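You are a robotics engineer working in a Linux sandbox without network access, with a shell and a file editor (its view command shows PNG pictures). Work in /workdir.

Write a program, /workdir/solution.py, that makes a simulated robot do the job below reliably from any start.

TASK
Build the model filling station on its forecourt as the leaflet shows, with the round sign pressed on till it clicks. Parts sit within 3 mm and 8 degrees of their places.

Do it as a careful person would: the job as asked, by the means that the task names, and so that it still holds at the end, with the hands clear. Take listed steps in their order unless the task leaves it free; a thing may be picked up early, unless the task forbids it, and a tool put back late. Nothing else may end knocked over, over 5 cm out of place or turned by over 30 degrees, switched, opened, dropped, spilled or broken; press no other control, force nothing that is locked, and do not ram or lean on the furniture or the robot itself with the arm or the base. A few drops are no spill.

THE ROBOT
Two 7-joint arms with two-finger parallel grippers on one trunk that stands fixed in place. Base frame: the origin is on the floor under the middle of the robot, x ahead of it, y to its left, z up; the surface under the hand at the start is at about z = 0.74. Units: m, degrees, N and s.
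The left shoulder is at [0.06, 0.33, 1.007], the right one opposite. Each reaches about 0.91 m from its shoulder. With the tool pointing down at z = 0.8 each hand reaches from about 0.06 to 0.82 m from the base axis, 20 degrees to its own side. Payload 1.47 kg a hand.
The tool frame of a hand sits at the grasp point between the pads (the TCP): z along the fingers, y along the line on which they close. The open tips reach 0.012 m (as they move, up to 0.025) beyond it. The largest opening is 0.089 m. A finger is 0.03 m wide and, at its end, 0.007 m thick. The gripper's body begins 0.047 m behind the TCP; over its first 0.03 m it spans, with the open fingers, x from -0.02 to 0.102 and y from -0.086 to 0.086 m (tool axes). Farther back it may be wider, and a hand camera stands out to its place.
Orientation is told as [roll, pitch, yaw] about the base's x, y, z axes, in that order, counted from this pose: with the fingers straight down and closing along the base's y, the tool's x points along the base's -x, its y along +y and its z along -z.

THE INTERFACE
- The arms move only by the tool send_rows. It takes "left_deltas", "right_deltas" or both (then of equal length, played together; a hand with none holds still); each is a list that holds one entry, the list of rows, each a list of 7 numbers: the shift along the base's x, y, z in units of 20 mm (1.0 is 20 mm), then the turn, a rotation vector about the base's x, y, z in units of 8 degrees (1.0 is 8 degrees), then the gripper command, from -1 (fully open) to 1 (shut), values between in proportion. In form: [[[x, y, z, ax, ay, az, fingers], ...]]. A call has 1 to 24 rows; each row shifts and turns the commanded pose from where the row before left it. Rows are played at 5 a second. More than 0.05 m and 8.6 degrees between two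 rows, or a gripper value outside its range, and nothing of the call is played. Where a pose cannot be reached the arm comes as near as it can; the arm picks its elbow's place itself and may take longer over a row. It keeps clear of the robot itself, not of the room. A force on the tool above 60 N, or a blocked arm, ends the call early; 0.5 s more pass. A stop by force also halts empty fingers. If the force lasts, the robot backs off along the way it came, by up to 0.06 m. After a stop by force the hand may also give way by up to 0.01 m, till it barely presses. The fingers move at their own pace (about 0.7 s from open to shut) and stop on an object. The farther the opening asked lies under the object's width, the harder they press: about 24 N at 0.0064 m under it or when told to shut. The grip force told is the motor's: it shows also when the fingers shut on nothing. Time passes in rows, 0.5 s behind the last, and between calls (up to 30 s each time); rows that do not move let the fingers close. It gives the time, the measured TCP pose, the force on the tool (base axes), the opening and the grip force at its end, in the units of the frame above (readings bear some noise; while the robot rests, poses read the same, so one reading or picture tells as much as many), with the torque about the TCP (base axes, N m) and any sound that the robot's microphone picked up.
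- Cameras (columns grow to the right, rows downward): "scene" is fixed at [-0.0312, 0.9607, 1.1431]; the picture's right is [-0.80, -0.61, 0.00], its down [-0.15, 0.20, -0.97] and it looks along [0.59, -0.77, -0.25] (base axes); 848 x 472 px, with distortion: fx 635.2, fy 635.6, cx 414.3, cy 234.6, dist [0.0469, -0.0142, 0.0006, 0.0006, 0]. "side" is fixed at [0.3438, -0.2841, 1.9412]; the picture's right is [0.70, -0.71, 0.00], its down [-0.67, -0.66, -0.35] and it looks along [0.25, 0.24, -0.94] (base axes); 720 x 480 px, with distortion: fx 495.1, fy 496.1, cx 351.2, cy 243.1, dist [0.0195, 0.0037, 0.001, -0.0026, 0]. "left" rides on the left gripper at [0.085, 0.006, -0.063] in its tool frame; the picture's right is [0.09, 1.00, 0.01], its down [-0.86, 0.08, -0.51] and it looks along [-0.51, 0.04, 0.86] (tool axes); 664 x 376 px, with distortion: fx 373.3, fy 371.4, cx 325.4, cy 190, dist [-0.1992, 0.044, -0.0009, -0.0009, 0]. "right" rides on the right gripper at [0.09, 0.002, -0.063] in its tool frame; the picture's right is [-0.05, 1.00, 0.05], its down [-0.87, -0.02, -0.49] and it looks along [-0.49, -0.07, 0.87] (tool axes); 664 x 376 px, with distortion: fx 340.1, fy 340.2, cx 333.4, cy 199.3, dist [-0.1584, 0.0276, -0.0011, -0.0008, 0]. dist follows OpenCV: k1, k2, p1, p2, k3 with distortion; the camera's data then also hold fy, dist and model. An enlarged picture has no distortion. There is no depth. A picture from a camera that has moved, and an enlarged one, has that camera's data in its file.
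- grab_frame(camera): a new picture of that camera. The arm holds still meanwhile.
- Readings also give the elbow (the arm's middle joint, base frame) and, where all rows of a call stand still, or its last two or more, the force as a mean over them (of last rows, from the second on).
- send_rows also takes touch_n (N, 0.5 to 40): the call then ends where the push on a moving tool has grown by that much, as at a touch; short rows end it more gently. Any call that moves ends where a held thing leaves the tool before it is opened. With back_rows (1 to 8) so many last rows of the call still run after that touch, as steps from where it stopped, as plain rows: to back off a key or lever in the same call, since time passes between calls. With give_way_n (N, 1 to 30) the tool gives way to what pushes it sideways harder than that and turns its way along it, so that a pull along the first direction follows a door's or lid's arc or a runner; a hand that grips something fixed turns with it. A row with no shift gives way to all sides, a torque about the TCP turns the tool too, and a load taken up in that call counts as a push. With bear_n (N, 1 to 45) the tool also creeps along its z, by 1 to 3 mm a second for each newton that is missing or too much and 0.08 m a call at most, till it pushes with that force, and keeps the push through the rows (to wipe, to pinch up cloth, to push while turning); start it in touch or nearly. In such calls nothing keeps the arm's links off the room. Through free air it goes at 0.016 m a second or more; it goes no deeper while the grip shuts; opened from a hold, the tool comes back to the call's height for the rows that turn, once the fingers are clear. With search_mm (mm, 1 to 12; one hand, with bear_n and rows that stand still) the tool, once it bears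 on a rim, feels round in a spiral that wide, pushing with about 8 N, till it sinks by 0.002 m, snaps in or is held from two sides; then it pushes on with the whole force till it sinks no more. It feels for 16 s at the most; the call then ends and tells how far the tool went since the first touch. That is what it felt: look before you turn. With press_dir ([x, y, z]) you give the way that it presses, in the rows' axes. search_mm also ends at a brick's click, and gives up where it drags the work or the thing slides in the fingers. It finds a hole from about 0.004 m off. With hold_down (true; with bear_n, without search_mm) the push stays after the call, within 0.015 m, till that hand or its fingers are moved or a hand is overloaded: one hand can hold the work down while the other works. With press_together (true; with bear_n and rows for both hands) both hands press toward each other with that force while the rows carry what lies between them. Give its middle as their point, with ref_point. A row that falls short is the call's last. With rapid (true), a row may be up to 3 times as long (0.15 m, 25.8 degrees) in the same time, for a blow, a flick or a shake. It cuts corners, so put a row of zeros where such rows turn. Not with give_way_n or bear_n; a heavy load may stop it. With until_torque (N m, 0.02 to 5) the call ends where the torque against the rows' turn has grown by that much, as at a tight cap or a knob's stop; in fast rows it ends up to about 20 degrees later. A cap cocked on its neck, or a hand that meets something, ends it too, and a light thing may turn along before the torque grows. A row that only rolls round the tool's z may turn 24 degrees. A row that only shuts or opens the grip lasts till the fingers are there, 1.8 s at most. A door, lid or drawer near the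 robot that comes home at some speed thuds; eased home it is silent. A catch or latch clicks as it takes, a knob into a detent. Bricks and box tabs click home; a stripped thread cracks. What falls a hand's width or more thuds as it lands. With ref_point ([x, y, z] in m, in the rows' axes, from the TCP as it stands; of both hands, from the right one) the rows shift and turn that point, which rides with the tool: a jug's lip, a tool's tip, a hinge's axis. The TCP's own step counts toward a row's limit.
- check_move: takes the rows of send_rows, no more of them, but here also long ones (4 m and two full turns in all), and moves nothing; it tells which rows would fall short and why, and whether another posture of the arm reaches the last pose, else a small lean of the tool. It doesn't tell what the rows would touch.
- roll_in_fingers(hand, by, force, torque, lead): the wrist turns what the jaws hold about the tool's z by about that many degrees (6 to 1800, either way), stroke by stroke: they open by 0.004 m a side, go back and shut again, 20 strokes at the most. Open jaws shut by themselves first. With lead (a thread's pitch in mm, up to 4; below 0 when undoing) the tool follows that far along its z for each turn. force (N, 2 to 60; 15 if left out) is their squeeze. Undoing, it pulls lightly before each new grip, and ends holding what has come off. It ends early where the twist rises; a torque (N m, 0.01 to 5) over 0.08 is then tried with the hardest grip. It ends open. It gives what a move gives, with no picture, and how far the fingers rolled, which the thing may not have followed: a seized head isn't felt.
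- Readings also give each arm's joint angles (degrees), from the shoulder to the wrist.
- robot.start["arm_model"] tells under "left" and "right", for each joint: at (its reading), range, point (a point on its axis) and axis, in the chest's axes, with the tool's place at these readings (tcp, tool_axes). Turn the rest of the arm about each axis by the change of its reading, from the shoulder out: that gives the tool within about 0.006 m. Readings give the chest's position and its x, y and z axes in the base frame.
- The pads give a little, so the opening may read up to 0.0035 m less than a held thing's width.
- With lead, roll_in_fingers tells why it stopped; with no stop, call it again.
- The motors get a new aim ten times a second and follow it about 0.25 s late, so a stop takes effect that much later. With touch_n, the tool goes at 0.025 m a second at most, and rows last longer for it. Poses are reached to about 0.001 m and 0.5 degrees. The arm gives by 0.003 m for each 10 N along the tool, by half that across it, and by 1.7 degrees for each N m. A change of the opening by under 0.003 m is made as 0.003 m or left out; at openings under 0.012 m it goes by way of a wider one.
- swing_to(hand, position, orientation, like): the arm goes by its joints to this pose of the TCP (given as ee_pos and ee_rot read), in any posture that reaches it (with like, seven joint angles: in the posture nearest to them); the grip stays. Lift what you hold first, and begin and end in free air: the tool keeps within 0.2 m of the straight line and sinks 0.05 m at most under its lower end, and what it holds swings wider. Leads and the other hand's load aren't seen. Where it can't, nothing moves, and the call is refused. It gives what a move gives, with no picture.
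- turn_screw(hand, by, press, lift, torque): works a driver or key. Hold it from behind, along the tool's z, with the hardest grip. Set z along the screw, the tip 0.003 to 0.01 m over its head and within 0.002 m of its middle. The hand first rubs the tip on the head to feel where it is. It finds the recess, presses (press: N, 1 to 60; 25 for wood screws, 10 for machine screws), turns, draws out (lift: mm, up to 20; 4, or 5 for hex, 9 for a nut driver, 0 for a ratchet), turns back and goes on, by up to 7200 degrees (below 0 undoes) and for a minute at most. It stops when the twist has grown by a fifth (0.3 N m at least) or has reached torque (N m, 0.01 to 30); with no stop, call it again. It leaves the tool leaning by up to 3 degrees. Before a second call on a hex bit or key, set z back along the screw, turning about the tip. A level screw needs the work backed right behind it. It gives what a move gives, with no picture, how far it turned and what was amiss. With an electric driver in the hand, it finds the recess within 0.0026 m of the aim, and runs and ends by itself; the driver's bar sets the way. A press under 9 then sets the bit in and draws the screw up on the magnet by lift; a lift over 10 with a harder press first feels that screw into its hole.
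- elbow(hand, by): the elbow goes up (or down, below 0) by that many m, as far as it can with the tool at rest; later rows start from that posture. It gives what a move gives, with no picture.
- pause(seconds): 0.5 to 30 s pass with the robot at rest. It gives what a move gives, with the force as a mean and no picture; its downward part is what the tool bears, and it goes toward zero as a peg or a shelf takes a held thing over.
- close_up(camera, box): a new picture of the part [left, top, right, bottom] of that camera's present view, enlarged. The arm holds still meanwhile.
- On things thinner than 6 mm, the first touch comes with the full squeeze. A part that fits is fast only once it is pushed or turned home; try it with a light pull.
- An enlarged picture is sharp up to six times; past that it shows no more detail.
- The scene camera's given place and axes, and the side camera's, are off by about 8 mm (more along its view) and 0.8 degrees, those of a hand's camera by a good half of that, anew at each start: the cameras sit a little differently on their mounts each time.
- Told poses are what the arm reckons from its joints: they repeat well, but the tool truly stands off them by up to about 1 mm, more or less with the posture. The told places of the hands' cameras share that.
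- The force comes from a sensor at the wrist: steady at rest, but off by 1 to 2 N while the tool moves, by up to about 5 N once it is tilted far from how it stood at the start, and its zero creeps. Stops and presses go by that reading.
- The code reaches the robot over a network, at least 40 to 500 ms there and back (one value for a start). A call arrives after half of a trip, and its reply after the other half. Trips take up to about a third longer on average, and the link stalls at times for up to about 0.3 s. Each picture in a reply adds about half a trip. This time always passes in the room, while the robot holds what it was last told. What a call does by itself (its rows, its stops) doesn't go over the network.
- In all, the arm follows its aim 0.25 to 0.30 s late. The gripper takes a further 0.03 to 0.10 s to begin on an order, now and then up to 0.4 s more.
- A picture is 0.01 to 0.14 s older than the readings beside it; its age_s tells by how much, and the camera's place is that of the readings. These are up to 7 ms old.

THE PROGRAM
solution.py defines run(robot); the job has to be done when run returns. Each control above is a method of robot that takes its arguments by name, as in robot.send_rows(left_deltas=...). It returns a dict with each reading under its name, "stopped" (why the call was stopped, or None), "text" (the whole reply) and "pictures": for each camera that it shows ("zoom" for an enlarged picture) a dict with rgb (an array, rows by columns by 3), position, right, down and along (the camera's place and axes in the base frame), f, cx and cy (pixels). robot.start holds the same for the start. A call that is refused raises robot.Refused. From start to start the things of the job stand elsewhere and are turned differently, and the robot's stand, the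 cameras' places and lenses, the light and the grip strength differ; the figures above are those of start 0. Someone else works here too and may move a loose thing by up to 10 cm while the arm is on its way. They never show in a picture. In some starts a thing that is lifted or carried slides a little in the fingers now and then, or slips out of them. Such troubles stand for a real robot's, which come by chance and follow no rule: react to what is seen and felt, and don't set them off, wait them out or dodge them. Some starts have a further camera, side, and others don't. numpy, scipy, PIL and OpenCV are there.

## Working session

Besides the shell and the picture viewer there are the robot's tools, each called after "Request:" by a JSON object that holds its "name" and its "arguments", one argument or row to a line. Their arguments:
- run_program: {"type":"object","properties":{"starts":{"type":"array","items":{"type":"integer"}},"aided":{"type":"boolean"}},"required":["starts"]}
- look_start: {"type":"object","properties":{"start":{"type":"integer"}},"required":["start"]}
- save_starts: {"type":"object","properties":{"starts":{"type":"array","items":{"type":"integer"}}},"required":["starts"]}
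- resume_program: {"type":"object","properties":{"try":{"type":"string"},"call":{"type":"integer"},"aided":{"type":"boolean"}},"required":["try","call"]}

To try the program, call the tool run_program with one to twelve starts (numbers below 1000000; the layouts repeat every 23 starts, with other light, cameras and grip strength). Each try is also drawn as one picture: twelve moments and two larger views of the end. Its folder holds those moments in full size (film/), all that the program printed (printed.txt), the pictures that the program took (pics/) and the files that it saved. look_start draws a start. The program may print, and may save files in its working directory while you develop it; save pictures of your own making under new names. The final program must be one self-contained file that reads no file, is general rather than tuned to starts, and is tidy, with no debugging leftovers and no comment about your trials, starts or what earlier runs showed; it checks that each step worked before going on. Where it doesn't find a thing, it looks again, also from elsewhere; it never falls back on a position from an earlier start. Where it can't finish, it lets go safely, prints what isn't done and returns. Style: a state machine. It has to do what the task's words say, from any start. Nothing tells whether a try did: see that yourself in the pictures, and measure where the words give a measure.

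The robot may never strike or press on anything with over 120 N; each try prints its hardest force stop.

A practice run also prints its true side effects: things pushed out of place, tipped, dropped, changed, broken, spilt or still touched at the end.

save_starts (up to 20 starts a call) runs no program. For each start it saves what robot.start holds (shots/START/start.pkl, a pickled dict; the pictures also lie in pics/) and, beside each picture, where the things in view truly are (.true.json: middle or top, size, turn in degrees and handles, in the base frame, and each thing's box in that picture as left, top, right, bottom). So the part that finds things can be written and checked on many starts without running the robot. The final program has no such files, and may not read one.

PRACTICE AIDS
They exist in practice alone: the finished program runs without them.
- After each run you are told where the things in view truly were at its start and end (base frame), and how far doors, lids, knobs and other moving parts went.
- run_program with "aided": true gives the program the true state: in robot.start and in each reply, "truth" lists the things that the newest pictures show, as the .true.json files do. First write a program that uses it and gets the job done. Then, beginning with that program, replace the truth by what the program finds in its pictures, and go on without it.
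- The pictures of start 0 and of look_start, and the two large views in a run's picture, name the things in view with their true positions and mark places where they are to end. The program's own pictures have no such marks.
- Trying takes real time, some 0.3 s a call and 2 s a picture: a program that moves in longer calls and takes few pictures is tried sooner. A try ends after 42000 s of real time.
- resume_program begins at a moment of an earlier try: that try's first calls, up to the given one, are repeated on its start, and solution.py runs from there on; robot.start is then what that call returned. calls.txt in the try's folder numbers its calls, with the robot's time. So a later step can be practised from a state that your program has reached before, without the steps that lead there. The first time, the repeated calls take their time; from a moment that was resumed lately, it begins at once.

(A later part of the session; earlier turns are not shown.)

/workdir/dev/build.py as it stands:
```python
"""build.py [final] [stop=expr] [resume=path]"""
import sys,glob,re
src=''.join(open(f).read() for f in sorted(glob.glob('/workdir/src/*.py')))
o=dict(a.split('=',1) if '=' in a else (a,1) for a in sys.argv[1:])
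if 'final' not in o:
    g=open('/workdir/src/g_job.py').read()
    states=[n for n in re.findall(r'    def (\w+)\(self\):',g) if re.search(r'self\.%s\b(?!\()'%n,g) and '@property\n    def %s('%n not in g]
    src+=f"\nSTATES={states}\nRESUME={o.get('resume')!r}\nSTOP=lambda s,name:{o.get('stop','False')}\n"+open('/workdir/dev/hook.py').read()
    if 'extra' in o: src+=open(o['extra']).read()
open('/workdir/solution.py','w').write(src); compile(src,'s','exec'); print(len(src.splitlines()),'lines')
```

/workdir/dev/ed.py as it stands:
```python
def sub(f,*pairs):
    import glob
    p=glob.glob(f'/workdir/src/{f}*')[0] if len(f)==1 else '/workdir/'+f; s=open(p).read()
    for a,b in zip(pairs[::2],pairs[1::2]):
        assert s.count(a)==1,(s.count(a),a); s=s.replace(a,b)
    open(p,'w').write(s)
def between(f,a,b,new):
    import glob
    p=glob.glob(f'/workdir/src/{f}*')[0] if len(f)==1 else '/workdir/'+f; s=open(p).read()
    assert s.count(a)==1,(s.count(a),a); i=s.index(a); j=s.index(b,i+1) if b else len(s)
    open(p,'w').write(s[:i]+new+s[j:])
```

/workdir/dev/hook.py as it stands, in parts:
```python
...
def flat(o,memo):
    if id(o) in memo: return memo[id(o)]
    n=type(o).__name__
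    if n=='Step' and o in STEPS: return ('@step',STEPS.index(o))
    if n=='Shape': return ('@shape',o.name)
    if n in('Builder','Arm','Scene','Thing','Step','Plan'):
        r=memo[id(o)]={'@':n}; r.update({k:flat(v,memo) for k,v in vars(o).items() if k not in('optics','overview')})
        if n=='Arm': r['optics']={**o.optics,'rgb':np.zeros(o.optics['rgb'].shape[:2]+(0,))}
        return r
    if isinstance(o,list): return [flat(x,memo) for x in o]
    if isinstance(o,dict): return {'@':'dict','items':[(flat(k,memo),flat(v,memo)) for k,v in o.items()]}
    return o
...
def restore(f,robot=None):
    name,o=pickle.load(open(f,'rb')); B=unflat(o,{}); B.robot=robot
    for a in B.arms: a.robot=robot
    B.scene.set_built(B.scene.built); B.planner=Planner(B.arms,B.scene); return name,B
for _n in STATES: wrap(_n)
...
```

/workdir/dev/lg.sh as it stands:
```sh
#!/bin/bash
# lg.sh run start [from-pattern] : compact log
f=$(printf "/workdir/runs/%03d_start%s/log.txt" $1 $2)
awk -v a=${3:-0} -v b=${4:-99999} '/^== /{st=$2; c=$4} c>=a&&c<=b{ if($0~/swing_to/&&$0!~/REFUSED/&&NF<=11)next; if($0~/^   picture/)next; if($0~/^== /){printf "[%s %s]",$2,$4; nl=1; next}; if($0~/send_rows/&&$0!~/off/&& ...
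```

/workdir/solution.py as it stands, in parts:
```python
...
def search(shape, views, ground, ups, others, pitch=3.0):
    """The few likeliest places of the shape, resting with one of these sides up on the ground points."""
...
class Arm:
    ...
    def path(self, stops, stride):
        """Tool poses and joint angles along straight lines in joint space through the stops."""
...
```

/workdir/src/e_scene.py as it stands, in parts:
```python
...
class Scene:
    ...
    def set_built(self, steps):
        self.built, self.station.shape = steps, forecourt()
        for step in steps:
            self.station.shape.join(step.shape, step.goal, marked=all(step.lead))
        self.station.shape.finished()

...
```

```bash
cd /workdir && cat src/c_vision.py
```

```text
# ---------------------------------------------------------------------------- vision

RANDOM = np.random.default_rng(0)


def camera_pose(picture):
    return frame(picture["position"], [picture["right"], picture["down"], picture["along"]])


def features(rgb):
    """For each pixel: how well it fits each colour, then the doubled direction of its edge."""
    def within(value, low, high, soft):
        return np.clip(np.minimum(value - low, high - value) / soft + 0.5, 0, 1)

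    hue, saturation, brightness = cv2.split(cv2.cvtColor(rgb / 255, cv2.COLOR_RGB2HSV))
    layers = [within((hue - middle + 180) % 360 - 180, -spread, spread, 10)
              * within(saturation, *saturations, 0.16) * within(brightness, *brightnesses, 0.12)
              for middle, spread, saturations, brightnesses in COLOURS.values()]
    smooth = np.sqrt(cv2.GaussianBlur(rgb, (0, 0), 0.7) + 10)
    across, down = (cv2.Sobel(smooth, -1, *order, scale=1 / 8) for order in ((1, 0), (0, 1)))
    strength = (across ** 2 + down ** 2).sum(-1) + 0.08
    for doubled in (down ** 2 - across ** 2, -2 * across * down):
        layers.append(cv2.GaussianBlur(doubled.sum(-1) / strength, (0, 0), 1.5))
    return cv2.GaussianBlur(np.stack(layers, axis=-1), (0, 0), 0.6)


class View:
    """A picture from a hand's camera of things at about this depth."""

    def __init__(self, picture, arm, depth):
        self.arm, self.told = arm, camera_pose(picture)
        self.focal, self.centre = picture["f"], np.array([picture["cx"], picture["cy"]])
        self.rgb = picture["rgb"]
        rgb = np.float32(self.rgb * arm.gains)
        self.size = np.array(rgb.shape[1::-1])
        self.image = cv2.GaussianBlur(255 * (rgb / 255) ** 1.6, (0, 0), 0.8)
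        self.hand = arm.tool @ finger_boxes(arm.width)
        self.shrink = min(1.0, depth / self.focal / 0.6)
        self.features = features(cv2.resize(rgb, None, fx=self.shrink, fy=self.shrink,
                                            interpolation=cv2.INTER_AREA))
        self.free = np.zeros(self.features.shape[:2], np.uint8)
        self.free[1:-1, 1:-1] = 1
        for piece in carry(inv(self.camera) @ self.hand, CUBE):
            if piece[:, 2].min() > 15:
                cv2.fillConvexPoly(self.free, cv2.convexHull(np.int32(self.pixels(piece) * self.shrink)), 0)

    @property
    def camera(self):
        return self.told @ self.arm.correction

    def pixels(self, seen):
        """Where points given in the camera's frame lie in the picture."""
        return seen[..., :2] * (self.focal / np.maximum(seen[..., 2:], 1)) + self.centre

    def cells(self, seen):
        """Row and column of the features at these points; outside the picture, of its rim."""
        cell = ((self.pixels(seen) + 0.5) * self.shrink).astype(np.int32)
        return cell[..., 1].clip(0, self.free.shape[0] - 1), cell[..., 0].clip(0, self.free.shape[1] - 1)

    def facing(self, poses, marks):
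        """The marks' points in the camera's frame, and which of them face it."""
        relative = (inv(self.camera) @ poses).astype(np.float32)
        seen = carry(relative, marks[:, 0].astype(np.float32))
        eye = -(origin(relative)[..., None, :] @ relative[..., :3, :3])[..., 0, :]
        heights = [eye @ marks[:, k].T - (marks[:, 0] * marks[:, k]).sum(1) for k in (1, len(marks[0]) // 2)]
        return relative, seen, np.maximum(*heights) > 0.15 * seen[..., 2]

    def unhidden(self, shape, place, marks, others):
        blockers = np.concatenate([place @ shape.solids @ np.diag([0.97, 0.97, 0.97, 1]), others, self.hand])
        return ~hidden(origin(self.camera), carry(place, marks[:, 0] + 0.3 * marks[:, 1]), blockers)


def colour_share(views, points, colours):
    """For each point, the mean fit of the views to one of the colours, and how many views show it."""
    fit, count = 0, 0
    for view in views:
        cell = view.cells(carry(inv(view.camera), points))
        fit = fit + view.free[cell] * view.features[cell][:, colours].max(1)
        count = count + view.free[cell]
    return fit / np.maximum(count, 1), count


def likeness(shape, poses, views, others=None, count=None):
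    """How well the shape in each pose fits the views in colour and edges, from 0 to about 1.

    With other boxes given, the poses lie near the first, and what is hidden there is left out.
    """
    spots, edges = shape.spots[:count], shape.edges[:count]
    colour, colour_weight, edge, edge_weight = np.zeros((4, len(poses)))
    for view in views:
        _, seen, shown = view.facing(poses, spots)
        cell = view.cells(seen)
        shown = shown * view.free[cell] * shape.weights[:count]
        if others is not None:
            shown *= view.unhidden(shape, poses[0], spots, others)
        colour += (shown * view.features[(*cell, shape.channels[:count])]).sum(1)
        colour_weight += shown.sum(1)

        relative, seen, shown = view.facing(poses, edges)
        cell = view.cells(seen)
        shown = shown * view.free[cell]
        if others is not None:
            shown *= view.unhidden(shape, poses[0], edges, others)
        along = rotate(relative, edges[:, 3].astype(np.float32))
        a, b = (along[..., k] * seen[..., 2] - seen[..., k] * along[..., 2] for k in (0, 1))
        agreement = view.features[(*cell, -2)] * (a * a - b * b) + view.features[(*cell, -1)] * 2 * a * b
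        edge += (shown * agreement / (a * a + b * b + 100)).sum(1)
        edge_weight += shown.sum(1)
    colour /= colour_weight + 0.03 * shape.weights[:count].sum()
    return colour ** 1.5 * (0.1 + 1.4 * edge / (edge_weight + 0.05 * len(edges)))


def varied(place, steps, pivot):
    """The place shifted along the pivot's axes and turned about them."""
    return pivot @ pose(steps[..., :3], steps[..., 3:]) @ inv(pivot) @ place


def match_edges(shape, place, view, reach, others):
    """Points of the shape's edges, each with the plane through the camera and the edge seen near it."""
    relative, seen, shown = view.facing(place, shape.edges)
    pixels = view.pixels(seen)
    shown &= ((pixels > 5) & (pixels < view.size - 5)).all(1) & view.unhidden(shape, place, shape.edges, others)
    if not shown.any():
        return np.zeros((2, 0, 3))
    edges, seen, pixels = shape.edges[shown], seen[shown], pixels[shown]
    along = unit(view.pixels(seen + rotate(relative, edges[:, 3])) - pixels)
    across = along[:, ::-1] * [-1, 1]
    span = np.maximum(2.0, reach * view.focal / seen[:, 2:])
    offsets = np.arange(-np.ceil(span.max()) - 1.5, np.ceil(span.max()) + 2, 0.5)
    profiles = np.mean([
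        cv2.remap(view.image, np.float32((pixels + slide * along)[:, None] + offsets[:, None] * across[:, None]),
                  None, cv2.INTER_LINEAR, borderMode=cv2.BORDER_REPLICATE) for slide in (-2, 0, 2)], axis=0)
    slope = norm(profiles[:, 2:] - profiles[:, :-2], axis=2)
    before, here, after, offsets = slope[:, :-2], slope[:, 1:-1], slope[:, 2:], offsets[2:-2]
    peaks = (here >= after) & (here > before) & (here > 2.5) & (np.abs(offsets) < span)
    best = np.arange(len(edges)), (peaks * np.sqrt(here) * np.exp(-(offsets / span) ** 2)).argmax(1)
    offset = offsets[best[1]] + (before - after)[best] / np.minimum(4 * (before + after - 2 * here)[best], -1e-6)
    planes = np.c_[across, (((view.centre - pixels) * across).sum(1) - offset) / view.focal]
    return np.array([edges[:, 0], unit(planes)])[:, peaks[best]]


def misfits(place, cameras, matches):
    return np.concatenate([(carry(inv(camera) @ place, points) * planes).sum(1)
                           for camera, (points, planes) in zip(cameras, matches)])


def least_errors(errors, unknowns, slack, tolerance):
    """Robust least squares for unknowns that should stay within their slack of zero."""
    stiffness = 1 / np.square(slack)
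    for _ in range(4):
        error = errors(unknowns)
        slopes = np.array([errors(unknowns + nudge) - error for nudge in 1e-3 * np.eye(len(slack))]) / 1e-3
        weighted = slopes * 1000 / (len(error) + 30) / (1 + (error / tolerance) ** 2)
        unknowns = unknowns - np.linalg.solve(weighted @ slopes.T + np.diag(stiffness),
                                              weighted @ error + stiffness * unknowns)
    return unknowns


def locate(shape, guess, views, slack, others, pivot=None):
    """How well the shape fits the views within about the slack of the guess, and where.

    Ever smaller random steps find its colours, then its edges are laid on those in the pictures.
    """
    pivot = pose(carry(guess, shape.middle)[0]) if pivot is None else pivot
    step, cameras = np.zeros(6), [view.camera for view in views]
    for scale in (1, 0.7, 0.5, 0.35, 0.25, 0.17, 0.12):
        steps = step + RANDOM.normal(size=(160, 6)) * slack * RANDOM.integers(0, 3, (160, 6)) * scale / 2
        steps[0] = step
        scores = likeness(shape, varied(guess, steps, pivot), views, others, 200)
        step = steps[np.argmax(scores / (1 + 0.005 * np.square(steps / slack).sum(1)))]
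    for reach in (2.0, 1.2, 0.7, 0.5):
        matches = [match_edges(shape, varied(guess, step, pivot), view, reach, others) for view in views]
        step = least_errors(lambda step: misfits(varied(guess, step, pivot), cameras, matches),
                            step, slack, 0.35 * reach)
    place = varied(guess, step, pivot)
    return likeness(shape, place[None], views, others)[0], place


def reconcile(items, views):
    """Places of several things that fit all views at once, if only the first camera is where it is told to be.

    Each item is a shape, a close guess at its place, its slack, what may hide it and its pivot.
    """
    shapes, guesses, slacks, blockers, pivots = zip(*items)
    count, later = len(items), len(views) - 1
    starts = np.array([*guesses, *(view.camera for view in views[1:])])
    pivots = np.array([*pivots, *later * [pivots[0]]])
    slack = np.concatenate([*slacks, later * [1.5, 1.5, 1.5, 0.3, 0.3, 0.3]])

    def moved(steps):
        poses = varied(starts, steps.reshape(-1, 6), pivots)
        return poses[:count], [views[0].camera, *poses[count:]]

    def errors(steps):
        places, cameras = moved(steps)
        return np.concatenate([misfits(place, cameras, found) for place, found in zip(places, matches)])

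    steps = np.zeros(len(slack))
    for reach in (1.5, 1.0, 0.7, 0.5):
        places, cameras = moved(steps)
        matches = [[match_edges(shape, view.camera @ inv(camera) @ place, view, reach, others)
                    for view, camera in zip(views, cameras)] for shape, place, others in zip(shapes, places, blockers)]
        steps = least_errors(errors, steps, slack, 0.35 * reach)
    return moved(steps)[0]


def sightings(shape, place, views, others):
    """How many of the views would show a good part of the shape."""
    count = 0
    for view in views:
        _, seen, facing = view.facing(place, shape.spots)
        shown = facing * view.free[view.cells(seen)] * view.unhidden(shape, place, shape.spots, others)
        count += shown @ shape.weights > 0.4 * (facing @ shape.weights)
    return count


def likeliest(shape, poses, views, count, keep):
    """Indices of the poses that fit best, judged by so many of the shape's marks."""
    scores = np.zeros(len(poses))
    shown = np.transpose([view.free[view.cells(carry(inv(view.camera) @ poses, shape.middle))][:, 0] for view in views])
    kinds = shown @ 2 ** np.arange(len(views))
    for kind in set(kinds) - {0}:
        alike = np.nonzero(kinds == kind)[0]
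        for batch in np.array_split(alike, len(alike) * count // 60000 + 1):
            scores[batch] = likeness(shape, poses[batch], list(itertools.compress(views, shown[batch[0]])), count=count)
    return np.argsort(-scores)[:keep]


def layings(shape, up, views, ground, others, pitch):
    """Poses of the shape at rest on the ground points, where its middle part fits the views."""
    rest = shape.resting(up)
    marks, upward = carry(rest, shape.spots[:, 0]), rotate(rest, shape.spots[:, 1])[:, 2] > 0.3
    top = np.argmin(np.where(upward, norm(marks - 100 * Z, axis=1), np.inf))
    palette = [CHANNEL["bright"] if channel == CHANNEL["white"] else channel for channel in set(shape.channels[upward])]
    share, count = colour_share(views, ground + marks[top, 2] * Z, palette)
    ground = ground[(share > 0.25) & (count >= min(2, len(views)))]
    ground = ground[clearance(pose(ground + marks[top, 2] * Z)[:, None], others, 1.0) > 0]
    period = 360 / len(shape.twins) if abs(up[2]) == 1 else 360
    coarse = (pose(ground)[:, None] @ spin(Z, np.arange(0, period, 30))).reshape(-1, 4, 4)
    coarse = coarse[likeliest(shape.core(rest), coarse @ rest, views, 14, 1500)]
    fine = int(np.ceil(norm(carry(rest, shape.corners)[:, :2], axis=1).max() / 3 / pitch))
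    return (coarse[:, None] @ spin(Z, np.linspace(-15, 15, 2 * fine + 1)[1::2]) @ rest).reshape(-1, 4, 4)


def search(shape, views, ground, ups, others, pitch=3.0):
    """The few likeliest places of the shape, resting with one of these sides up on the ground points."""
    trials = np.concatenate([layings(shape, up, views, ground, others, pitch) for up in ups])
    for count, keep in ((30, 2000), (150, 1200)):
        trials = trials[likeliest(shape, trials, views, count, keep)]
    trials = trials[clearance(trials[:, None] @ shape.solids, others, 1.0) > -4]
    places = []
    while len(trials) and len(places) < 6:
        places.append(trials[0])
        distance = norm(carry(trials, shape.middle) - carry(trials[0], shape.middle), axis=-1)[:, 0]
        angle = apart(trials[:, None], trials[0] @ shape.twins)[1].min(1)
        trials = trials[(distance > 4 * pitch) | (angle > 40)]
    return places
```

```bash
cd /workdir && python3 - <<'E'
import sys; sys.path.insert(0,'dev')
from ed import *
sub('dev/build.py',"""if re.search(r'self\\.%s\\b(?!\\()'%n,g)]""","""if re.search(r'self\\.%s\\b(?!\\()'%n,g) and '@property\\n    def %s('%n not in g]""")
E
python3 dev/build.py "stop=s.setbacks>3" && grep -n "^STATES" solution.py
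```

```text
1989 lines
1873:STATES=['unfold', 'orient', 'calibrate', 'survey', 'choose', 'approach', 'take', 'bring', 'aim', 'lean_in', 'lower', 'seat', 'missed', 'let_go', 'check', 'press', 'inspect', 'finish', 'recover', 'give_up']
```

```bash
cd /workdir && ls runs | tail -5; ls runs/026_start13 runs/026_start13/st; tail -5 runs/026_start13/calls.txt; tail -30 runs/026_start13/log.txt | cut -c1-200
```

```text
025_start10
025_start13
026_start0
026_start10
026_start13
runs/026_start13:
calls.txt
film
film.png
log.txt
pics
printed.txt
shots.pkl
solution.py
st

runs/026_start13/st:
45.pkl
75.pkl
84.pkl
93.pkl
96.pkl
93 193.3 s send_rows
94 195.1 s send_rows
95 197.4 s swing_to
96 199.7 s send_rows
97 199.9 s close_up
   #93 t193.3 send_rows l 6  F [-0.4, -0.2, -0.3] w 9.2  
== bring call 93 real 255
   #94 t195.1 send_rows l 4  F [-0.1, 0.0, -0.1] w 9.2  
   #95 t197.4 swing_to l 0  dj 0 dp 0.8 w 9.2  
   #96 t199.7 send_rows l 4 {'touch_n': 6} F [-0.2, -0.2, -0.1] w 9.2  
== aim call 96 real 262
   picture 28 left
!! TypeError("'method' object is not subscriptable")
Traceback (most recent call last):
  File "solution.py", line 1985, in run
    B.run()
    ~~~~~^^
  File "solution.py", line 1467, in run
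    state = state()
  File "solution.py", line 1942, in g
    try: nxt=f(s)
             ~^^^
  File "solution.py", line 1711, in aim
    views += self.second_view(views[0].camera)
             ~~~~~~~~~~~~~~~~^^^^^^^^^^^^^^^^^
  File "solution.py", line 1669, in second_view
    part = carry(self.carried, step.shape.spots[:40, 0] + step.shape.spots[:40, 1])
  File "solution.py", line 76, in carry
    return rotate(poses, np.atleast_2d(points)) + origin(poses)[..., None, :]
           ~~~~~~^^^^^^^^^^^^^^^^^^^^^^^^^^^^^^
  File "solution.py", line 71, in rotate
    return vectors @ np.swapaxes(poses[..., :3, :3], -1, -2)
                                 ~~~~~^^^^^^^^^^^^^
TypeError: 'method' object is not subscriptable
```

```bash
cd /workdir && python3 dev/build.py "stop=s.setbacks>0 or len(s.scene.built)>=1" resume=/workdir/runs/026_start13/st/96.pkl
```

```text
1989 lines
```

Request:
{"name": "resume_program", "arguments": {
  "try": "026_start13",
  "call": 96,
  "aided": true
}}

```text
start 13: the program ran to its end; ended at 200 s after 0 calls; force stops 0; side effects: fuelstop side1 is still touched; picture: runs/027_start13/film.png
truly, at the start (base frame, m): shop front middle [0.724, 0.444, 0.776], turned -88.0 degrees; long shop wall middle [0.636, 0.421, 0.776], turned -88.0 degrees; short shop wall middle [0.666, 0.456, 0.776], turned -167.0 degrees; short shop wall middle [0.704, 0.371, 0.776], turned -180.0 degrees; shop roof middle [0.363, 0.389, 0.74], turned 100.0 degrees; red fuel pump middle [0.643, -0.105, 0.768], turned 143.0 degrees; green fuel pump middle [0.637, -0.035, 0.768], turned 118.0 degrees; canopy column middle [0.752, -0.067, 0.789], turned -176.0 degrees; canopy column middle [0.748, -0.103, 0.789], turned 92.0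 degrees; station canopy middle [0.485, -0.154, 0.744], turned 129.0 degrees; sign pole middle [0.763, -0.145, 0.788], turned 92.0 degrees; model taxi middle [0.564, 0.45, 0.755], turned -46.0 degrees; round sign middle [0.682, -0.078, 0.744], turned 90.0 degrees; plaster forecourt middle [0.594, 0.157, 0.748], turned -88.0 degrees; blue project board middle [0.624, 0.158, 0.74], turned -88.0 degrees
truly, at the end (base frame, m): shop front middle [0.724, 0.444, 0.776], turned -88.0 degrees; long shop wall middle [0.636, 0.421, 0.776], turned -88.0 degrees; short shop wall middle [0.666, 0.456, 0.776], turned -167.0 degrees; short shop wall middle [0.653, 0.142, 0.808], turned 92.0 degrees; shop roof middle [0.363, 0.389, 0.74], turned 100.0 degrees; red fuel pump middle [0.643, -0.105, 0.768], turned 143.0 degrees; green fuel pump middle [0.637, -0.035, 0.768], turned 118.0 degrees; canopy column middle [0.752, -0.067, 0.789], turned -176.0 degrees; canopy column middle [0.748, -0.103, 0.789], turned 92.0 degrees; station canopy middle [0.485, -0.154, 0.744], turned 129.0 degrees; sign pole middle [0.763, -0.145, 0.788], turned 92.0 degrees; model taxi middle [0.564, 0.45, 0.755], turned -46.0 degrees; round sign middle [0.682, -0.078, 0.744], turned 90.0 degrees; plaster forecourt middle [0.594, 0.157, 0.748], turned -88.0 degrees; blue project board middle [0.624, 0.158, 0.74], turned -88.0 degrees; club t-shirt middle [0.89, 0.2, 0.767], its own corners (two of the hem, then the upper outer ends) [[0.887, 0.119, 0.732], [0.866, 0.199, 0.732], [0.986, 0.223, 0.733], [0.825, 0.139, 0.734]], the middle of its top edge [0.938, 0.295, 0.732], 17% lying open
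l last):
  File "solution.py", line 1467, in run
    state = state()
  File "solution.py", line 1938, in g
    os.makedirs('st',exist_ok=True); dump((name,s,STEPS),f'st/{NOW[1]}.pkl')
                                     ~~~~^^^^^^^^^^^^^^^^^^^^^^^^^^^^^^^^^^^
  File "solution.py", line 1964, in dump
    def dump(x,f): pickle.dump((x[0],flat(x[1],{})),open(f,'wb'))
                   ~~~~~~~~~~~^^^^^^^^^^^^^^^^^^^^^^^^^^^^^^^^^^^
_pickle.PicklingError: Can't pickle <class '<run_path>.Builder'>: import of module '<run_path>' failed

During handling of the above exception, another exception occurred:

Traceback (most recent call last):
  File "solution.py", line 1985, in run
    B.run()
    ~~~~~^^
  File "solution.py", line 1468, in run
    except (Trouble, self.robot.Refused) as trouble:
                     ^^^^^^^^^^^^^^^^^^
AttributeError: 'NoneType' object has no attribute 'Refused'

robot 0 s real 146 s calls 96 pics 0
```

```bash
cd /workdir && python3 - <<'E'
import sys; sys.path.insert(0,'dev')
from ed import *
sub('dev/hook.py',"if k not in('optics','overview')","if k not in('optics','overview','unfold')",
"    B.scene.set_built(B.scene.built); B.planner","    B.overview=[]; B.scene.set_built(B.scene.built); B.planner")
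E
python3 dev/build.py "stop=s.setbacks>0 or len(s.scene.built)>=1" resume=/workdir/runs/026_start13/st/96.pkl
```

```text
1989 lines
```

Request:
{"name": "resume_program", "arguments": {
  "try": "026_start13",
  "call": 96,
  "aided": true
}}

```text
start 13: the program ran to its end; ended at 224 s after 14 calls; force stops 0; side effects: none; picture: runs/028_start13/film.png
truly, at the start (base frame, m): shop front middle [0.724, 0.444, 0.776], turned -88.0 degrees; long shop wall middle [0.636, 0.421, 0.776], turned -88.0 degrees; short shop wall middle [0.666, 0.456, 0.776], turned -167.0 degrees; short shop wall middle [0.704, 0.371, 0.776], turned -180.0 degrees; shop roof middle [0.363, 0.389, 0.74], turned 100.0 degrees; red fuel pump middle [0.643, -0.105, 0.768], turned 143.0 degrees; green fuel pump middle [0.637, -0.035, 0.768], turned 118.0 degrees; canopy column middle [0.752, -0.067, 0.789], turned -176.0 degrees; canopy column middle [0.748, -0.103, 0.789], turned 92.0 degrees; station canopy middle [0.485, -0.154, 0.744], turned 129.0 degrees; sign pole middle [0.763, -0.145, 0.788], turned 92.0 degrees; model taxi middle [0.564, 0.45, 0.755], turned -46.0 degrees; round sign middle [0.682, -0.078, 0.744], turned 90.0 degrees; plaster forecourt middle [0.594, 0.157, 0.748], turned -88.0 degrees; blue project board middle [0.624, 0.158, 0.74], turned -88.0 degrees
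truly, at the end (base frame, m): shop front middle [0.724, 0.444, 0.776], turned -88.0 degrees; long shop wall middle [0.636, 0.421, 0.776], turned -88.0 degrees; short shop wall middle [0.666, 0.456, 0.776], turned -167.0 degrees; short shop wall middle [0.653, 0.128, 0.782], turned 92.0 degrees; shop roof middle [0.363, 0.389, 0.74], turned 100.0 degrees; red fuel pump middle [0.643, -0.105, 0.768], turned 143.0 degrees; green fuel pump middle [0.637, -0.035, 0.768], turned 118.0 degrees; canopy column middle [0.752, -0.067, 0.789], turned -176.0 degrees; canopy column middle [0.748, -0.103, 0.789], turned 92.0 degrees; station canopy middle [0.485, -0.154, 0.744], turned 129.0 degrees; sign pole middle [0.763, -0.145, 0.788], turned 92.0 degrees; model taxi middle [0.564, 0.45, 0.755], turned -46.0 degrees; round sign middle [0.682, -0.078, 0.744], turned 90.0 degrees; plaster forecourt middle [0.594, 0.157, 0.748], turned -88.0 degrees; blue project board middle [0.624, 0.158, 0.74], turned -88.0 degrees; club t-shirt middle [0.89, 0.2, 0.767], its own corners (two of the hem, then the upper outer ends) [[0.887, 0.119, 0.732], [0.866, 0.199, 0.732], [0.986, 0.223, 0.733], [0.825, 0.139, 0.734]], the middle of its top edge [0.938, 0.295, 0.732], 17% lying open
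Not done: short wall, long wall, shop front, roof, red pump, green pump, column, column, canopy, pole, sign, taxi, click of the sign
robot 223 s real 44 s calls 110 pics 4
```

```bash
cd /workdir && dev/lg.sh 28 13; cat dev/off.py dev/simscene.py; python3 dev/build.py "stop=s.setbacks>3"
```

```text
[aim 96] locate forecourt [0] 0.82 [-0.3,-0.2,-0.1] [0.0,-0.0,0.2]
 locate forecourt [1] 0.74 [-0.2,0.4,0.5] [0.1,0.1,-0.1]
 locate short wall [0,1] 0.67 [0.1,-0.1,0.1] [0.3,0.4,0.2]
 locate short wall [0,1] 0.67 [0.1,-0.1,0.1] [0.3,0.4,0.2]
 reconcile [-0.0,0.0,-0.0] [0.0,-0.0,0.0] [-0.1,-0.0,-0.0] [0.0,0.0,0.0]
[lean_in 100] #101 l 4  off [0.2,5.9,12.3] [-3.8,0.0,-0.1] F [-0.4,-0.2,-0.1] w 9.2  
 #102 l 5 {touch_n: 2.5} off [-0.2,-1.6,12.3] [-4.3,0.2,-0.1] F [-0.2,-0.1,-0.2] w 9.2  
 #103 l 8 {touch_n: 2} off [-0.5,-1.5,10.0] [-4.3,0.2,-0.1] F [-0.7,0.0,0.6] w 9.2 stopped in row 7 (left hand): the force on the tool changed by as much as was asked; the com
 #104 l 13 {bear_n: 3,give_way_n: 2} off [-0.1,-0.4,1.6] [-4.4,0.2,-0.2] F [-1.2,-1.5,2.1] w 9.2  
 #105 l 3  off [-0.2,0.3,0.4] [-0.1,-0.1,-0.1] F [-0.1,-1.5,0.4] w 9.2  
[seat 105] #106 l 4 {touch_n: 3.5} off [-0.2,0.3,0.3] [0.0,-0.1,-0.1] F [-0.0,-0.6,0.3] w 9.2 stopped in row 4 (left hand): the force on the tool changed by as much as was asked; the co
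[let_go 106] #107 l 1  off [-0.2,0.3,0.3] [0.0,-0.1,-0.1] F [-0.2,-0.1,0.0] w 18.7  
[check 108] locate forecourt [2] 0.79 [0.2,-0.2,-0.1] [0.0,0.0,0.0]
 locate forecourt [3] 0.54 [0.4,0.5,0.9] [0.3,0.1,-0.2]
 locate short wall [2,3] 0.75 [-0.2,0.0,0.1] [0.0,-0.0,-0.3]
[choose 110]"""offline helpers"""
import sys,glob,pickle,time,types; sys.path.insert(0,'/workdir/dev')
exec(''.join(open(f).read() for f in sorted(glob.glob('/workdir/src/*.py'))))
from truth import things
from mont import mont
np.set_printoptions(suppress=True,linewidth=200)
def load(run,gains=None):
    S,tr=pickle.load(open(run+'/shots.pkl','rb'))[:2]
    arms={h:types.SimpleNamespace(correction=np.eye(4),side=h,gains=np.array(gains or [1,1,1.])) for h in('left','right')}; V=[]
    for s in S:
        a=arms[s['side']]; a.tool=s['tool']; a.width=s['width']
        v=View(s,a,s.get('depth',(s['position'][2]*1000-770)/-s['along'][2])); v.tag=s['tag']; v.rgb=s['rgb']; V.append(v)
    return V,tr,arms
def draw(v,items,others=NO_BOXES,k=1):
    im=cv2.resize(v.rgb[...,::-1],None,fx=k,fy=k).copy()
    for sh,P in items:
        _,seen,shown=v.facing(P,sh.edges); shown&=v.unhidden(sh,P,sh.edges,others)
        for u in v.pixels(seen[shown]):
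            if abs(u).max()<1e4: cv2.circle(im,(int(((u[0]+.5)*k-.5)*16),int(((u[1]+.5)*k-.5)*16)),12,(0,255,0),-1,cv2.LINE_AA,4)
    return im
def pp(P): return f"{np.round(origin(P),1)} {np.round(Rotation.from_matrix(P[:3,:3]).as_euler('xyz',degrees=True),1)}"
def grid2(x,y,z,p): return np.stack(np.meshgrid(np.arange(*x,p),np.arange(*y,p),[z]),-1).reshape(-1,3).astype(float)
TN={'short wall':'short shop wall','long wall':'long shop wall','shop front':'shop front','roof':'shop roof','red pump':'red fuel pump','green pump':'green fuel pump','column':'canopy column','canopy':'station canopy','pole':'sign pole','sign':'round sign','taxi':'model taxi'}
def err(sh,P,tr):
    c=carry(P,sh.middle)[0]; T=[t for t in tr if t['name']==TN[sh.name]]
    if not T: return 'notruth'
    t=min(T,key=lambda t:norm(np.array(t['centre'])*1000-c)); yaw=np.degrees(np.arctan2(P[1,0],P[0,0])); per=360/len(sh.twins)
    if sh.name=='sign': per=180
    d=c-np.array(t['centre'])*1000; a=(yaw+90*(sh.name=='short wall')-t['yaw']+per/2)%per-per/2
    return ('ok ' if norm(d)<3.5 and abs(a)<5 else 'BAD')+f"{np.round(d,1)} {a:.0f} t{t['tilt']}"

GAINS={0:[205,187,171],10:[210,197,179],13:[196,192,175],19:[194,182,170],2:[216,193,177],9:[189,181,178]}
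GAINS={k:list(np.mean(v)/np.array(v)) for k,v in GAINS.items()}

def load2(run):
    S,tr,calls,start=pickle.load(open(glob.glob('/workdir/runs/'+run)[0]+'/shots.pkl','rb'))
    for s in S:
        if s['rgb'].ndim<3: s['rgb']=cv2.imdecode(s['rgb'],1)
    class L(dict):
        def __missing__(d,i):
            s=S[i]; a=types.SimpleNamespace(correction=s['correction'],side=s['side'],gains=s['gains'],tool=s['tool'],width=s['width'])
            v=d[i]=View(s,a,s['depth']); v.tag=s['tag']; v.n=i; return v
    return L(),S,tr,calls,start
def trueF(tr):
    f=[t for t in tr if t['name']=='plaster forecourt'][0]; return pose(np.array(f['centre'])*1000+[0,0,6],Z*f['yaw'])
"""truth scenes for offline planning"""
exec(open('/workdir/dev/off.py').read())
SH={s.shape.name:s.shape for s in STEPS}
def true_things(tr):
    out=[]
    for n,sh in SH.items():
        for t in tr:
            if t['name']!=TN[n]: continue
            R=spin(Z,t['yaw']+90*(n=='short wall'))@(spin(X,90) if t['tilt']>45 else BASE)
            out.append(Thing(sh,pose(np.array(t['centre'])*1000)@R@pose(-sh.middle)))
    return out
def truth_scene(s):
    st=pickle.load(open(f'/workdir/shots/{s}/start.pkl','rb')); rob=types.SimpleNamespace(start=st)
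    arms=[Arm(rob,h) for h in('left','right')]; tr=things(s); nm={t['name']:t for t in tr}
    if 'plaster forecourt' in nm: f=nm['plaster forecourt']; F=pose(np.array(f['centre'])*1000+[0,0,6],Z*f['yaw'])
    else: return None,None
    sc=Scene.__new__(Scene); sc.station=Thing(forecourt(),F); sc.table=F@pose((0,30,-24)); sc.board=sc.table@box(350,160,(0,8))[None]; sc.leaflet=Thing(leaflet(),F@pose((366,188,-24)))
    sc.built=[]; sc.clutter=NO_BOXES; sc.loose=true_things(tr)
    return sc,arms
1989 lines
```

Request:
{"name": "run_program", "arguments": {
  "starts": [0,10,13],
  "aided": true
}}

```text
start 0: the program ran to its end; ended at 1630 s after 707 calls; force stops 0; side effects: fuelstop sign is still touched; picture: runs/029_start0/film.png
truly, at the start (base frame, m): shop front middle [0.762, 0.267, 0.786], turned 94.0 degrees; long shop wall middle [0.657, 0.26, 0.786], turned -86.0 degrees; short shop wall middle [0.706, 0.304, 0.786], turned -176.0 degrees; short shop wall middle [0.726, 0.23, 0.786], turned -177.0 degrees; shop roof middle [0.545, 0.312, 0.757], turned 87.0 degrees; red fuel pump middle [0.668, -0.205, 0.777], turned 118.0 degrees; green fuel pump middle [0.674, -0.259, 0.777], turned -28.0 degrees; canopy column middle [0.786, -0.204, 0.798], turned 90.0 degrees; canopy column middle [0.781, -0.237, 0.798], turned 16.0 degrees; station canopy middle [0.605, -0.296, 0.754], turned 138.0 degrees; sign pole middle [0.81, -0.296, 0.798], turned 96.0 degrees; model taxi middle [0.406, 0.304, 0.756], turned -155.0 degrees; round sign middle [0.622, -0.224, 0.754], turned -103.0 degrees; plaster forecourt middle [0.626, -0.005, 0.758], turned -86.0 degrees; blue project board middle [0.656, -0.003, 0.75], turned -86.0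 degrees
truly, at the end (base frame, m): shop front middle [0.667, -0.085, 0.792], turned -86.0 degrees; long shop wall middle [0.712, -0.082, 0.792], turned -86.0 degrees; short shop wall middle [0.686, -0.032, 0.792], turned 94.0 degrees; short shop wall middle [0.694, -0.135, 0.792], turned -86.0 degrees; shop roof middle [0.69, -0.085, 0.835], turned 94.0 degrees; red fuel pump middle [0.609, 0.053, 0.789], turned -86.0 degrees; green fuel pump middle [0.612, 0.013, 0.789], turned -86.0 degrees; canopy column middle [0.615, -0.027, 0.804], turned 4.0 degrees; canopy column middle [0.606, 0.093, 0.804], turned 4.0 degrees; station canopy middle [0.611, 0.033, 0.856], turned -86.0 degrees; sign pole middle [0.569, -0.129, 0.801], turned 94.0 degrees; model taxi middle [0.406, 0.304, 0.756], turned -155.0 degrees; round sign middle [0.565, -0.131, 0.872], turned 95.0 degrees; plaster forecourt middle [0.626, -0.006, 0.758], turned -86.0 degrees; blue project board middle [0.656, -0.003, 0.75], turned -86.0 degrees; club t-shirt middle [0.92, 0.05, 0.776], its own corners (two of the hem, then the upper outer ends) [[0.92, -0.031, 0.741], [0.896, 0.047, 0.741], [1.015, 0.076, 0.743], [0.857, -0.014, 0.744]], the middle of its top edge [0.964, 0.147, 0.741], 17% lying open
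press: the sign does not click
press: the sign does not click
press: the sign does not click
press: the sign does not click
Not done: short wall, short wall, long wall, green pump, pole, taxi, click of the sign
robot 1630 s real 2203 s calls 707 pics 168

start 10: the program ran to its end; ended at 1386 s after 724 calls; force stops 0; side effects: none; picture: runs/029_start10/film.png
truly, at the start (base frame, m): shop front middle [0.657, 0.256, 0.794], turned 92.0 degrees; long shop wall middle [0.762, 0.259, 0.794], turned 92.0 degrees; short shop wall middle [0.708, 0.298, 0.794], turned -178.0 degrees; short shop wall middle [0.694, 0.199, 0.794], turned -168.0 degrees; shop roof middle [0.589, 0.254, 0.765], turned -70.0 degrees; red fuel pump middle [0.683, -0.271, 0.785], turned -47.0 degrees; green fuel pump middle [0.66, -0.236, 0.785], turned 99.0 degrees; canopy column middle [0.749, -0.236, 0.806], turned 79.0 degrees; canopy column middle [0.779, -0.245, 0.806], turned 109.0 degrees; station canopy middle [0.561, -0.27, 0.762], turned -121.0 degrees; sign pole middle [0.771, -0.343, 0.806], turned 108.0 degrees; model taxi middle [0.508, 0.298, 0.772], turned 85.0 degrees; round sign middle [0.67, -0.308, 0.782], turned 150.0 degrees; model filling station leaflet middle [0.91, -0.364, 0.88], turned -88.0 degrees; plaster forecourt middle [0.614, -0.007, 0.766], turned -88.0 degrees
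truly, at the end (base frame, m): shop front middle [0.652, -0.089, 0.8], turned -88.0 degrees; long shop wall middle [0.696, -0.087, 0.8], turned 92.0 degrees; short shop wall middle [0.673, -0.036, 0.8], turned 92.0 degrees; short shop wall middle [0.676, -0.139, 0.8], turned -88.0 degrees; shop roof middle [0.675, -0.087, 0.843], turned 92.0 degrees; red fuel pump middle [0.6, 0.052, 0.797], turned 92.0 degrees; green fuel pump middle [0.601, 0.012, 0.797], turned 92.0 degrees; canopy column middle [0.599, 0.092, 0.812], turned 2.0 degrees; canopy column middle [0.602, -0.028, 0.812], turned -178.0 degrees; station canopy middle [0.6, 0.032, 0.864], turned 92.0 degrees; sign pole middle [0.771, -0.343, 0.806], turned 108.0 degrees; model taxi middle [0.508, 0.298, 0.772], turned 85.0 degrees; round sign middle [0.67, -0.308, 0.782], turned 150.0 degrees; plaster forecourt middle [0.614, -0.007, 0.766], turned -88.0 degrees; blue project board middle [0.644, -0.006, 0.758], turned -88.0 degrees; model filling station leaflet middle [0.91, -0.364, 0.88], turned -88.0 degrees
solution.py:1467: UserWarning: Gimbal lock detected. Setting third angle to zero since it is not possible to uniquely determine all angles.
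  state = state()
take: the pole is not between the fingers
choose: the short wall is not to be seen
choose: the short wall is not to be seen
choose: the short wall is not to be seen
Not done: short wall, short wall, long wall, red pump, pole, sign, taxi, click of the sign
robot 1386 s real 1915 s calls 724 pics 190

start 13: the program ran to its end; ended at 908 s after 451 calls; force stops 0; side effects: none; picture: runs/029_start13/film.png
truly, at the start (base frame, m): shop front middle [0.724, 0.444, 0.776], turned -88.0 degrees; long shop wall middle [0.636, 0.421, 0.776], turned -88.0 degrees; short shop wall middle [0.666, 0.456, 0.776], turned -167.0 degrees; short shop wall middle [0.704, 0.371, 0.776], turned -180.0 degrees; shop roof middle [0.363, 0.389, 0.74], turned 100.0 degrees; red fuel pump middle [0.643, -0.105, 0.768], turned 143.0 degrees; green fuel pump middle [0.637, -0.035, 0.768], turned 118.0 degrees; canopy column middle [0.752, -0.067, 0.789], turned -176.0 degrees; canopy column middle [0.748, -0.103, 0.789], turned 92.0 degrees; station canopy middle [0.485, -0.154, 0.744], turned 129.0 degrees; sign pole middle [0.763, -0.145, 0.788], turned 92.0 degrees; model taxi middle [0.564, 0.45, 0.755], turned -46.0 degrees; round sign middle [0.682, -0.078, 0.744], turned 90.0 degrees; plaster forecourt middle [0.594, 0.157, 0.748], turned -88.0 degrees; blue project board middle [0.624, 0.158, 0.74], turned -88.0 degrees
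truly, at the end (base frame, m): shop front middle [0.633, 0.076, 0.782], turned -88.0 degrees; long shop wall middle [0.677, 0.077, 0.782], turned 92.0 degrees; short shop wall middle [0.657, 0.026, 0.782], turned -88.0 degrees; short shop wall middle [0.654, 0.128, 0.782], turned 92.0 degrees; shop roof middle [0.655, 0.077, 0.826], turned -88.0 degrees; red fuel pump middle [0.58, 0.217, 0.78], turned -88.0 degrees; green fuel pump middle [0.581, 0.176, 0.78], turned 92.0 degrees; canopy column middle [0.752, -0.067, 0.789], turned -176.0 degrees; canopy column middle [0.748, -0.103, 0.789], turned 92.0 degrees; station canopy middle [0.485, -0.154, 0.744], turned 129.0 degrees; sign pole middle [0.763, -0.145, 0.788], turned 92.0 degrees; model taxi middle [0.564, 0.45, 0.755], turned -46.0 degrees; round sign middle [0.682, -0.078, 0.744], turned 90.0 degrees
Not done: column, column, canopy, pole, sign, taxi, click of the sign
robot 908 s real 1201 s calls 451 pics 116
```

```bash
cd /workdir; grep -n "PLAN\|^!!" runs/029_start0/log.txt | cut -c1-150; grep -n "== choose" runs/029_start0/log.txt | tr '\n' ' '; echo; tail -12 runs/029_start13/log.txt | cut -c1-200
```

```text
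108:   PLAN short wall left w8.0 tilt 10/10 [0.4, 0.0, 67.8] [180.0, -10.0, 0.0] 
182:   PLAN short wall left w8.0 tilt 30/30 [-7.9, 0.0, 83.7] [180.0, -30.0, 0.0] 
250:   PLAN long wall left w8.0 tilt 50/50 [-6.7, 0.0, 75.6] [180.0, -50.0, 0.0] 
316:   PLAN shop front left w8.0 tilt 10/10 [-14.1, 0.0, 86.6] [180.0, 10.0, 180.0] 
378:   PLAN roof left w57.0 tilt 20/20 [-44.6, -0.0, 22.1] [180.0, -20.0, 0.0] 
440:   PLAN red pump right w14.0 tilt 10/10 [1.6, 0.0, 48.8] [180.0, -10.0, 180.0] 
502:   PLAN green pump right w14.0 tilt 0/0 [-0.0, 0.0, 49.0] [180.0, 0.0, 0.0] 
577:   PLAN column right w12.0 tilt 10/10 [0.0, -14.1, 90.7] [-180.0, -10.0, 90.0] 
638:   PLAN column right w12.0 tilt 10/10 [0.4, 0.0, 71.9] [180.0, -10.0, 0.0] 
702:   PLAN canopy right w54.0 tilt 0/0 [-11.0, -0.0, 24.5] [180.0, 0.0, 0.0] 
759:   PLAN pole right w12.0 tilt 10/10 [0.0, -10.5, 84.0] [-180.0, -10.0, 90.0] 
816:   PLAN sign left w44.0 tilt 24/70 [0.0, -23.0, 27.7] [180.0, -70.0, 90.0] 
875:!! Trouble('the sign does not click')
958:!! Trouble('the sign does not click')
1036:!! Trouble('the sign does not click')
1109:!! Trouble('the sign does not click')
92:== choose call 72 real 204 166:== choose call 110 real 325 237:== choose call 145 real 432 303:== choose call 188 real 541 366:== choose call 230 real 662 422:== choose call 264 real 739 485:== choose call 300 real 831 559:== choose call 337 real 923 624:== choose call 377 real 1049 687:== choose call 417 real 1156 746:== choose call 453 real 1248 805:== choose call 490 real 1352 860:== choose call 524 real 1434 945:== choose call 585 real 1666 1023:== choose call 642 real 1845 1097:== choose call 697 real 2137 
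     column 0.46 [748.9, -102.8, 739.4] [0.2, -0.1, -88.2]
   PLAN column right w12.0 tilt 30/30 [8.5, 0.0, 82.7] [180.0, -30.0, 180.0] 
== approach call 446 real 1184
   #447 t901.3 send_rows r 1  F [0.4, -0.1, -0.3] w 20.8  
   #448 t903.4 swing_to r 0  dj 2 dp 0.3 w 20.8  
   picture 115 right
   locate column [115] 0.09 [0.4, 0.0, 0.1] [-0.0, 0.0, 0.1]
== choose call 449 real 1197
== give_up call 449 real 1197
== finish call 449 real 1197
   #450 t906.2 swing_to r 0  dj 1 dp 1.2 w 20.8  
   #451 t908.0 swing_to r 0  dj 0 dp 0.4 w 20.8  
```

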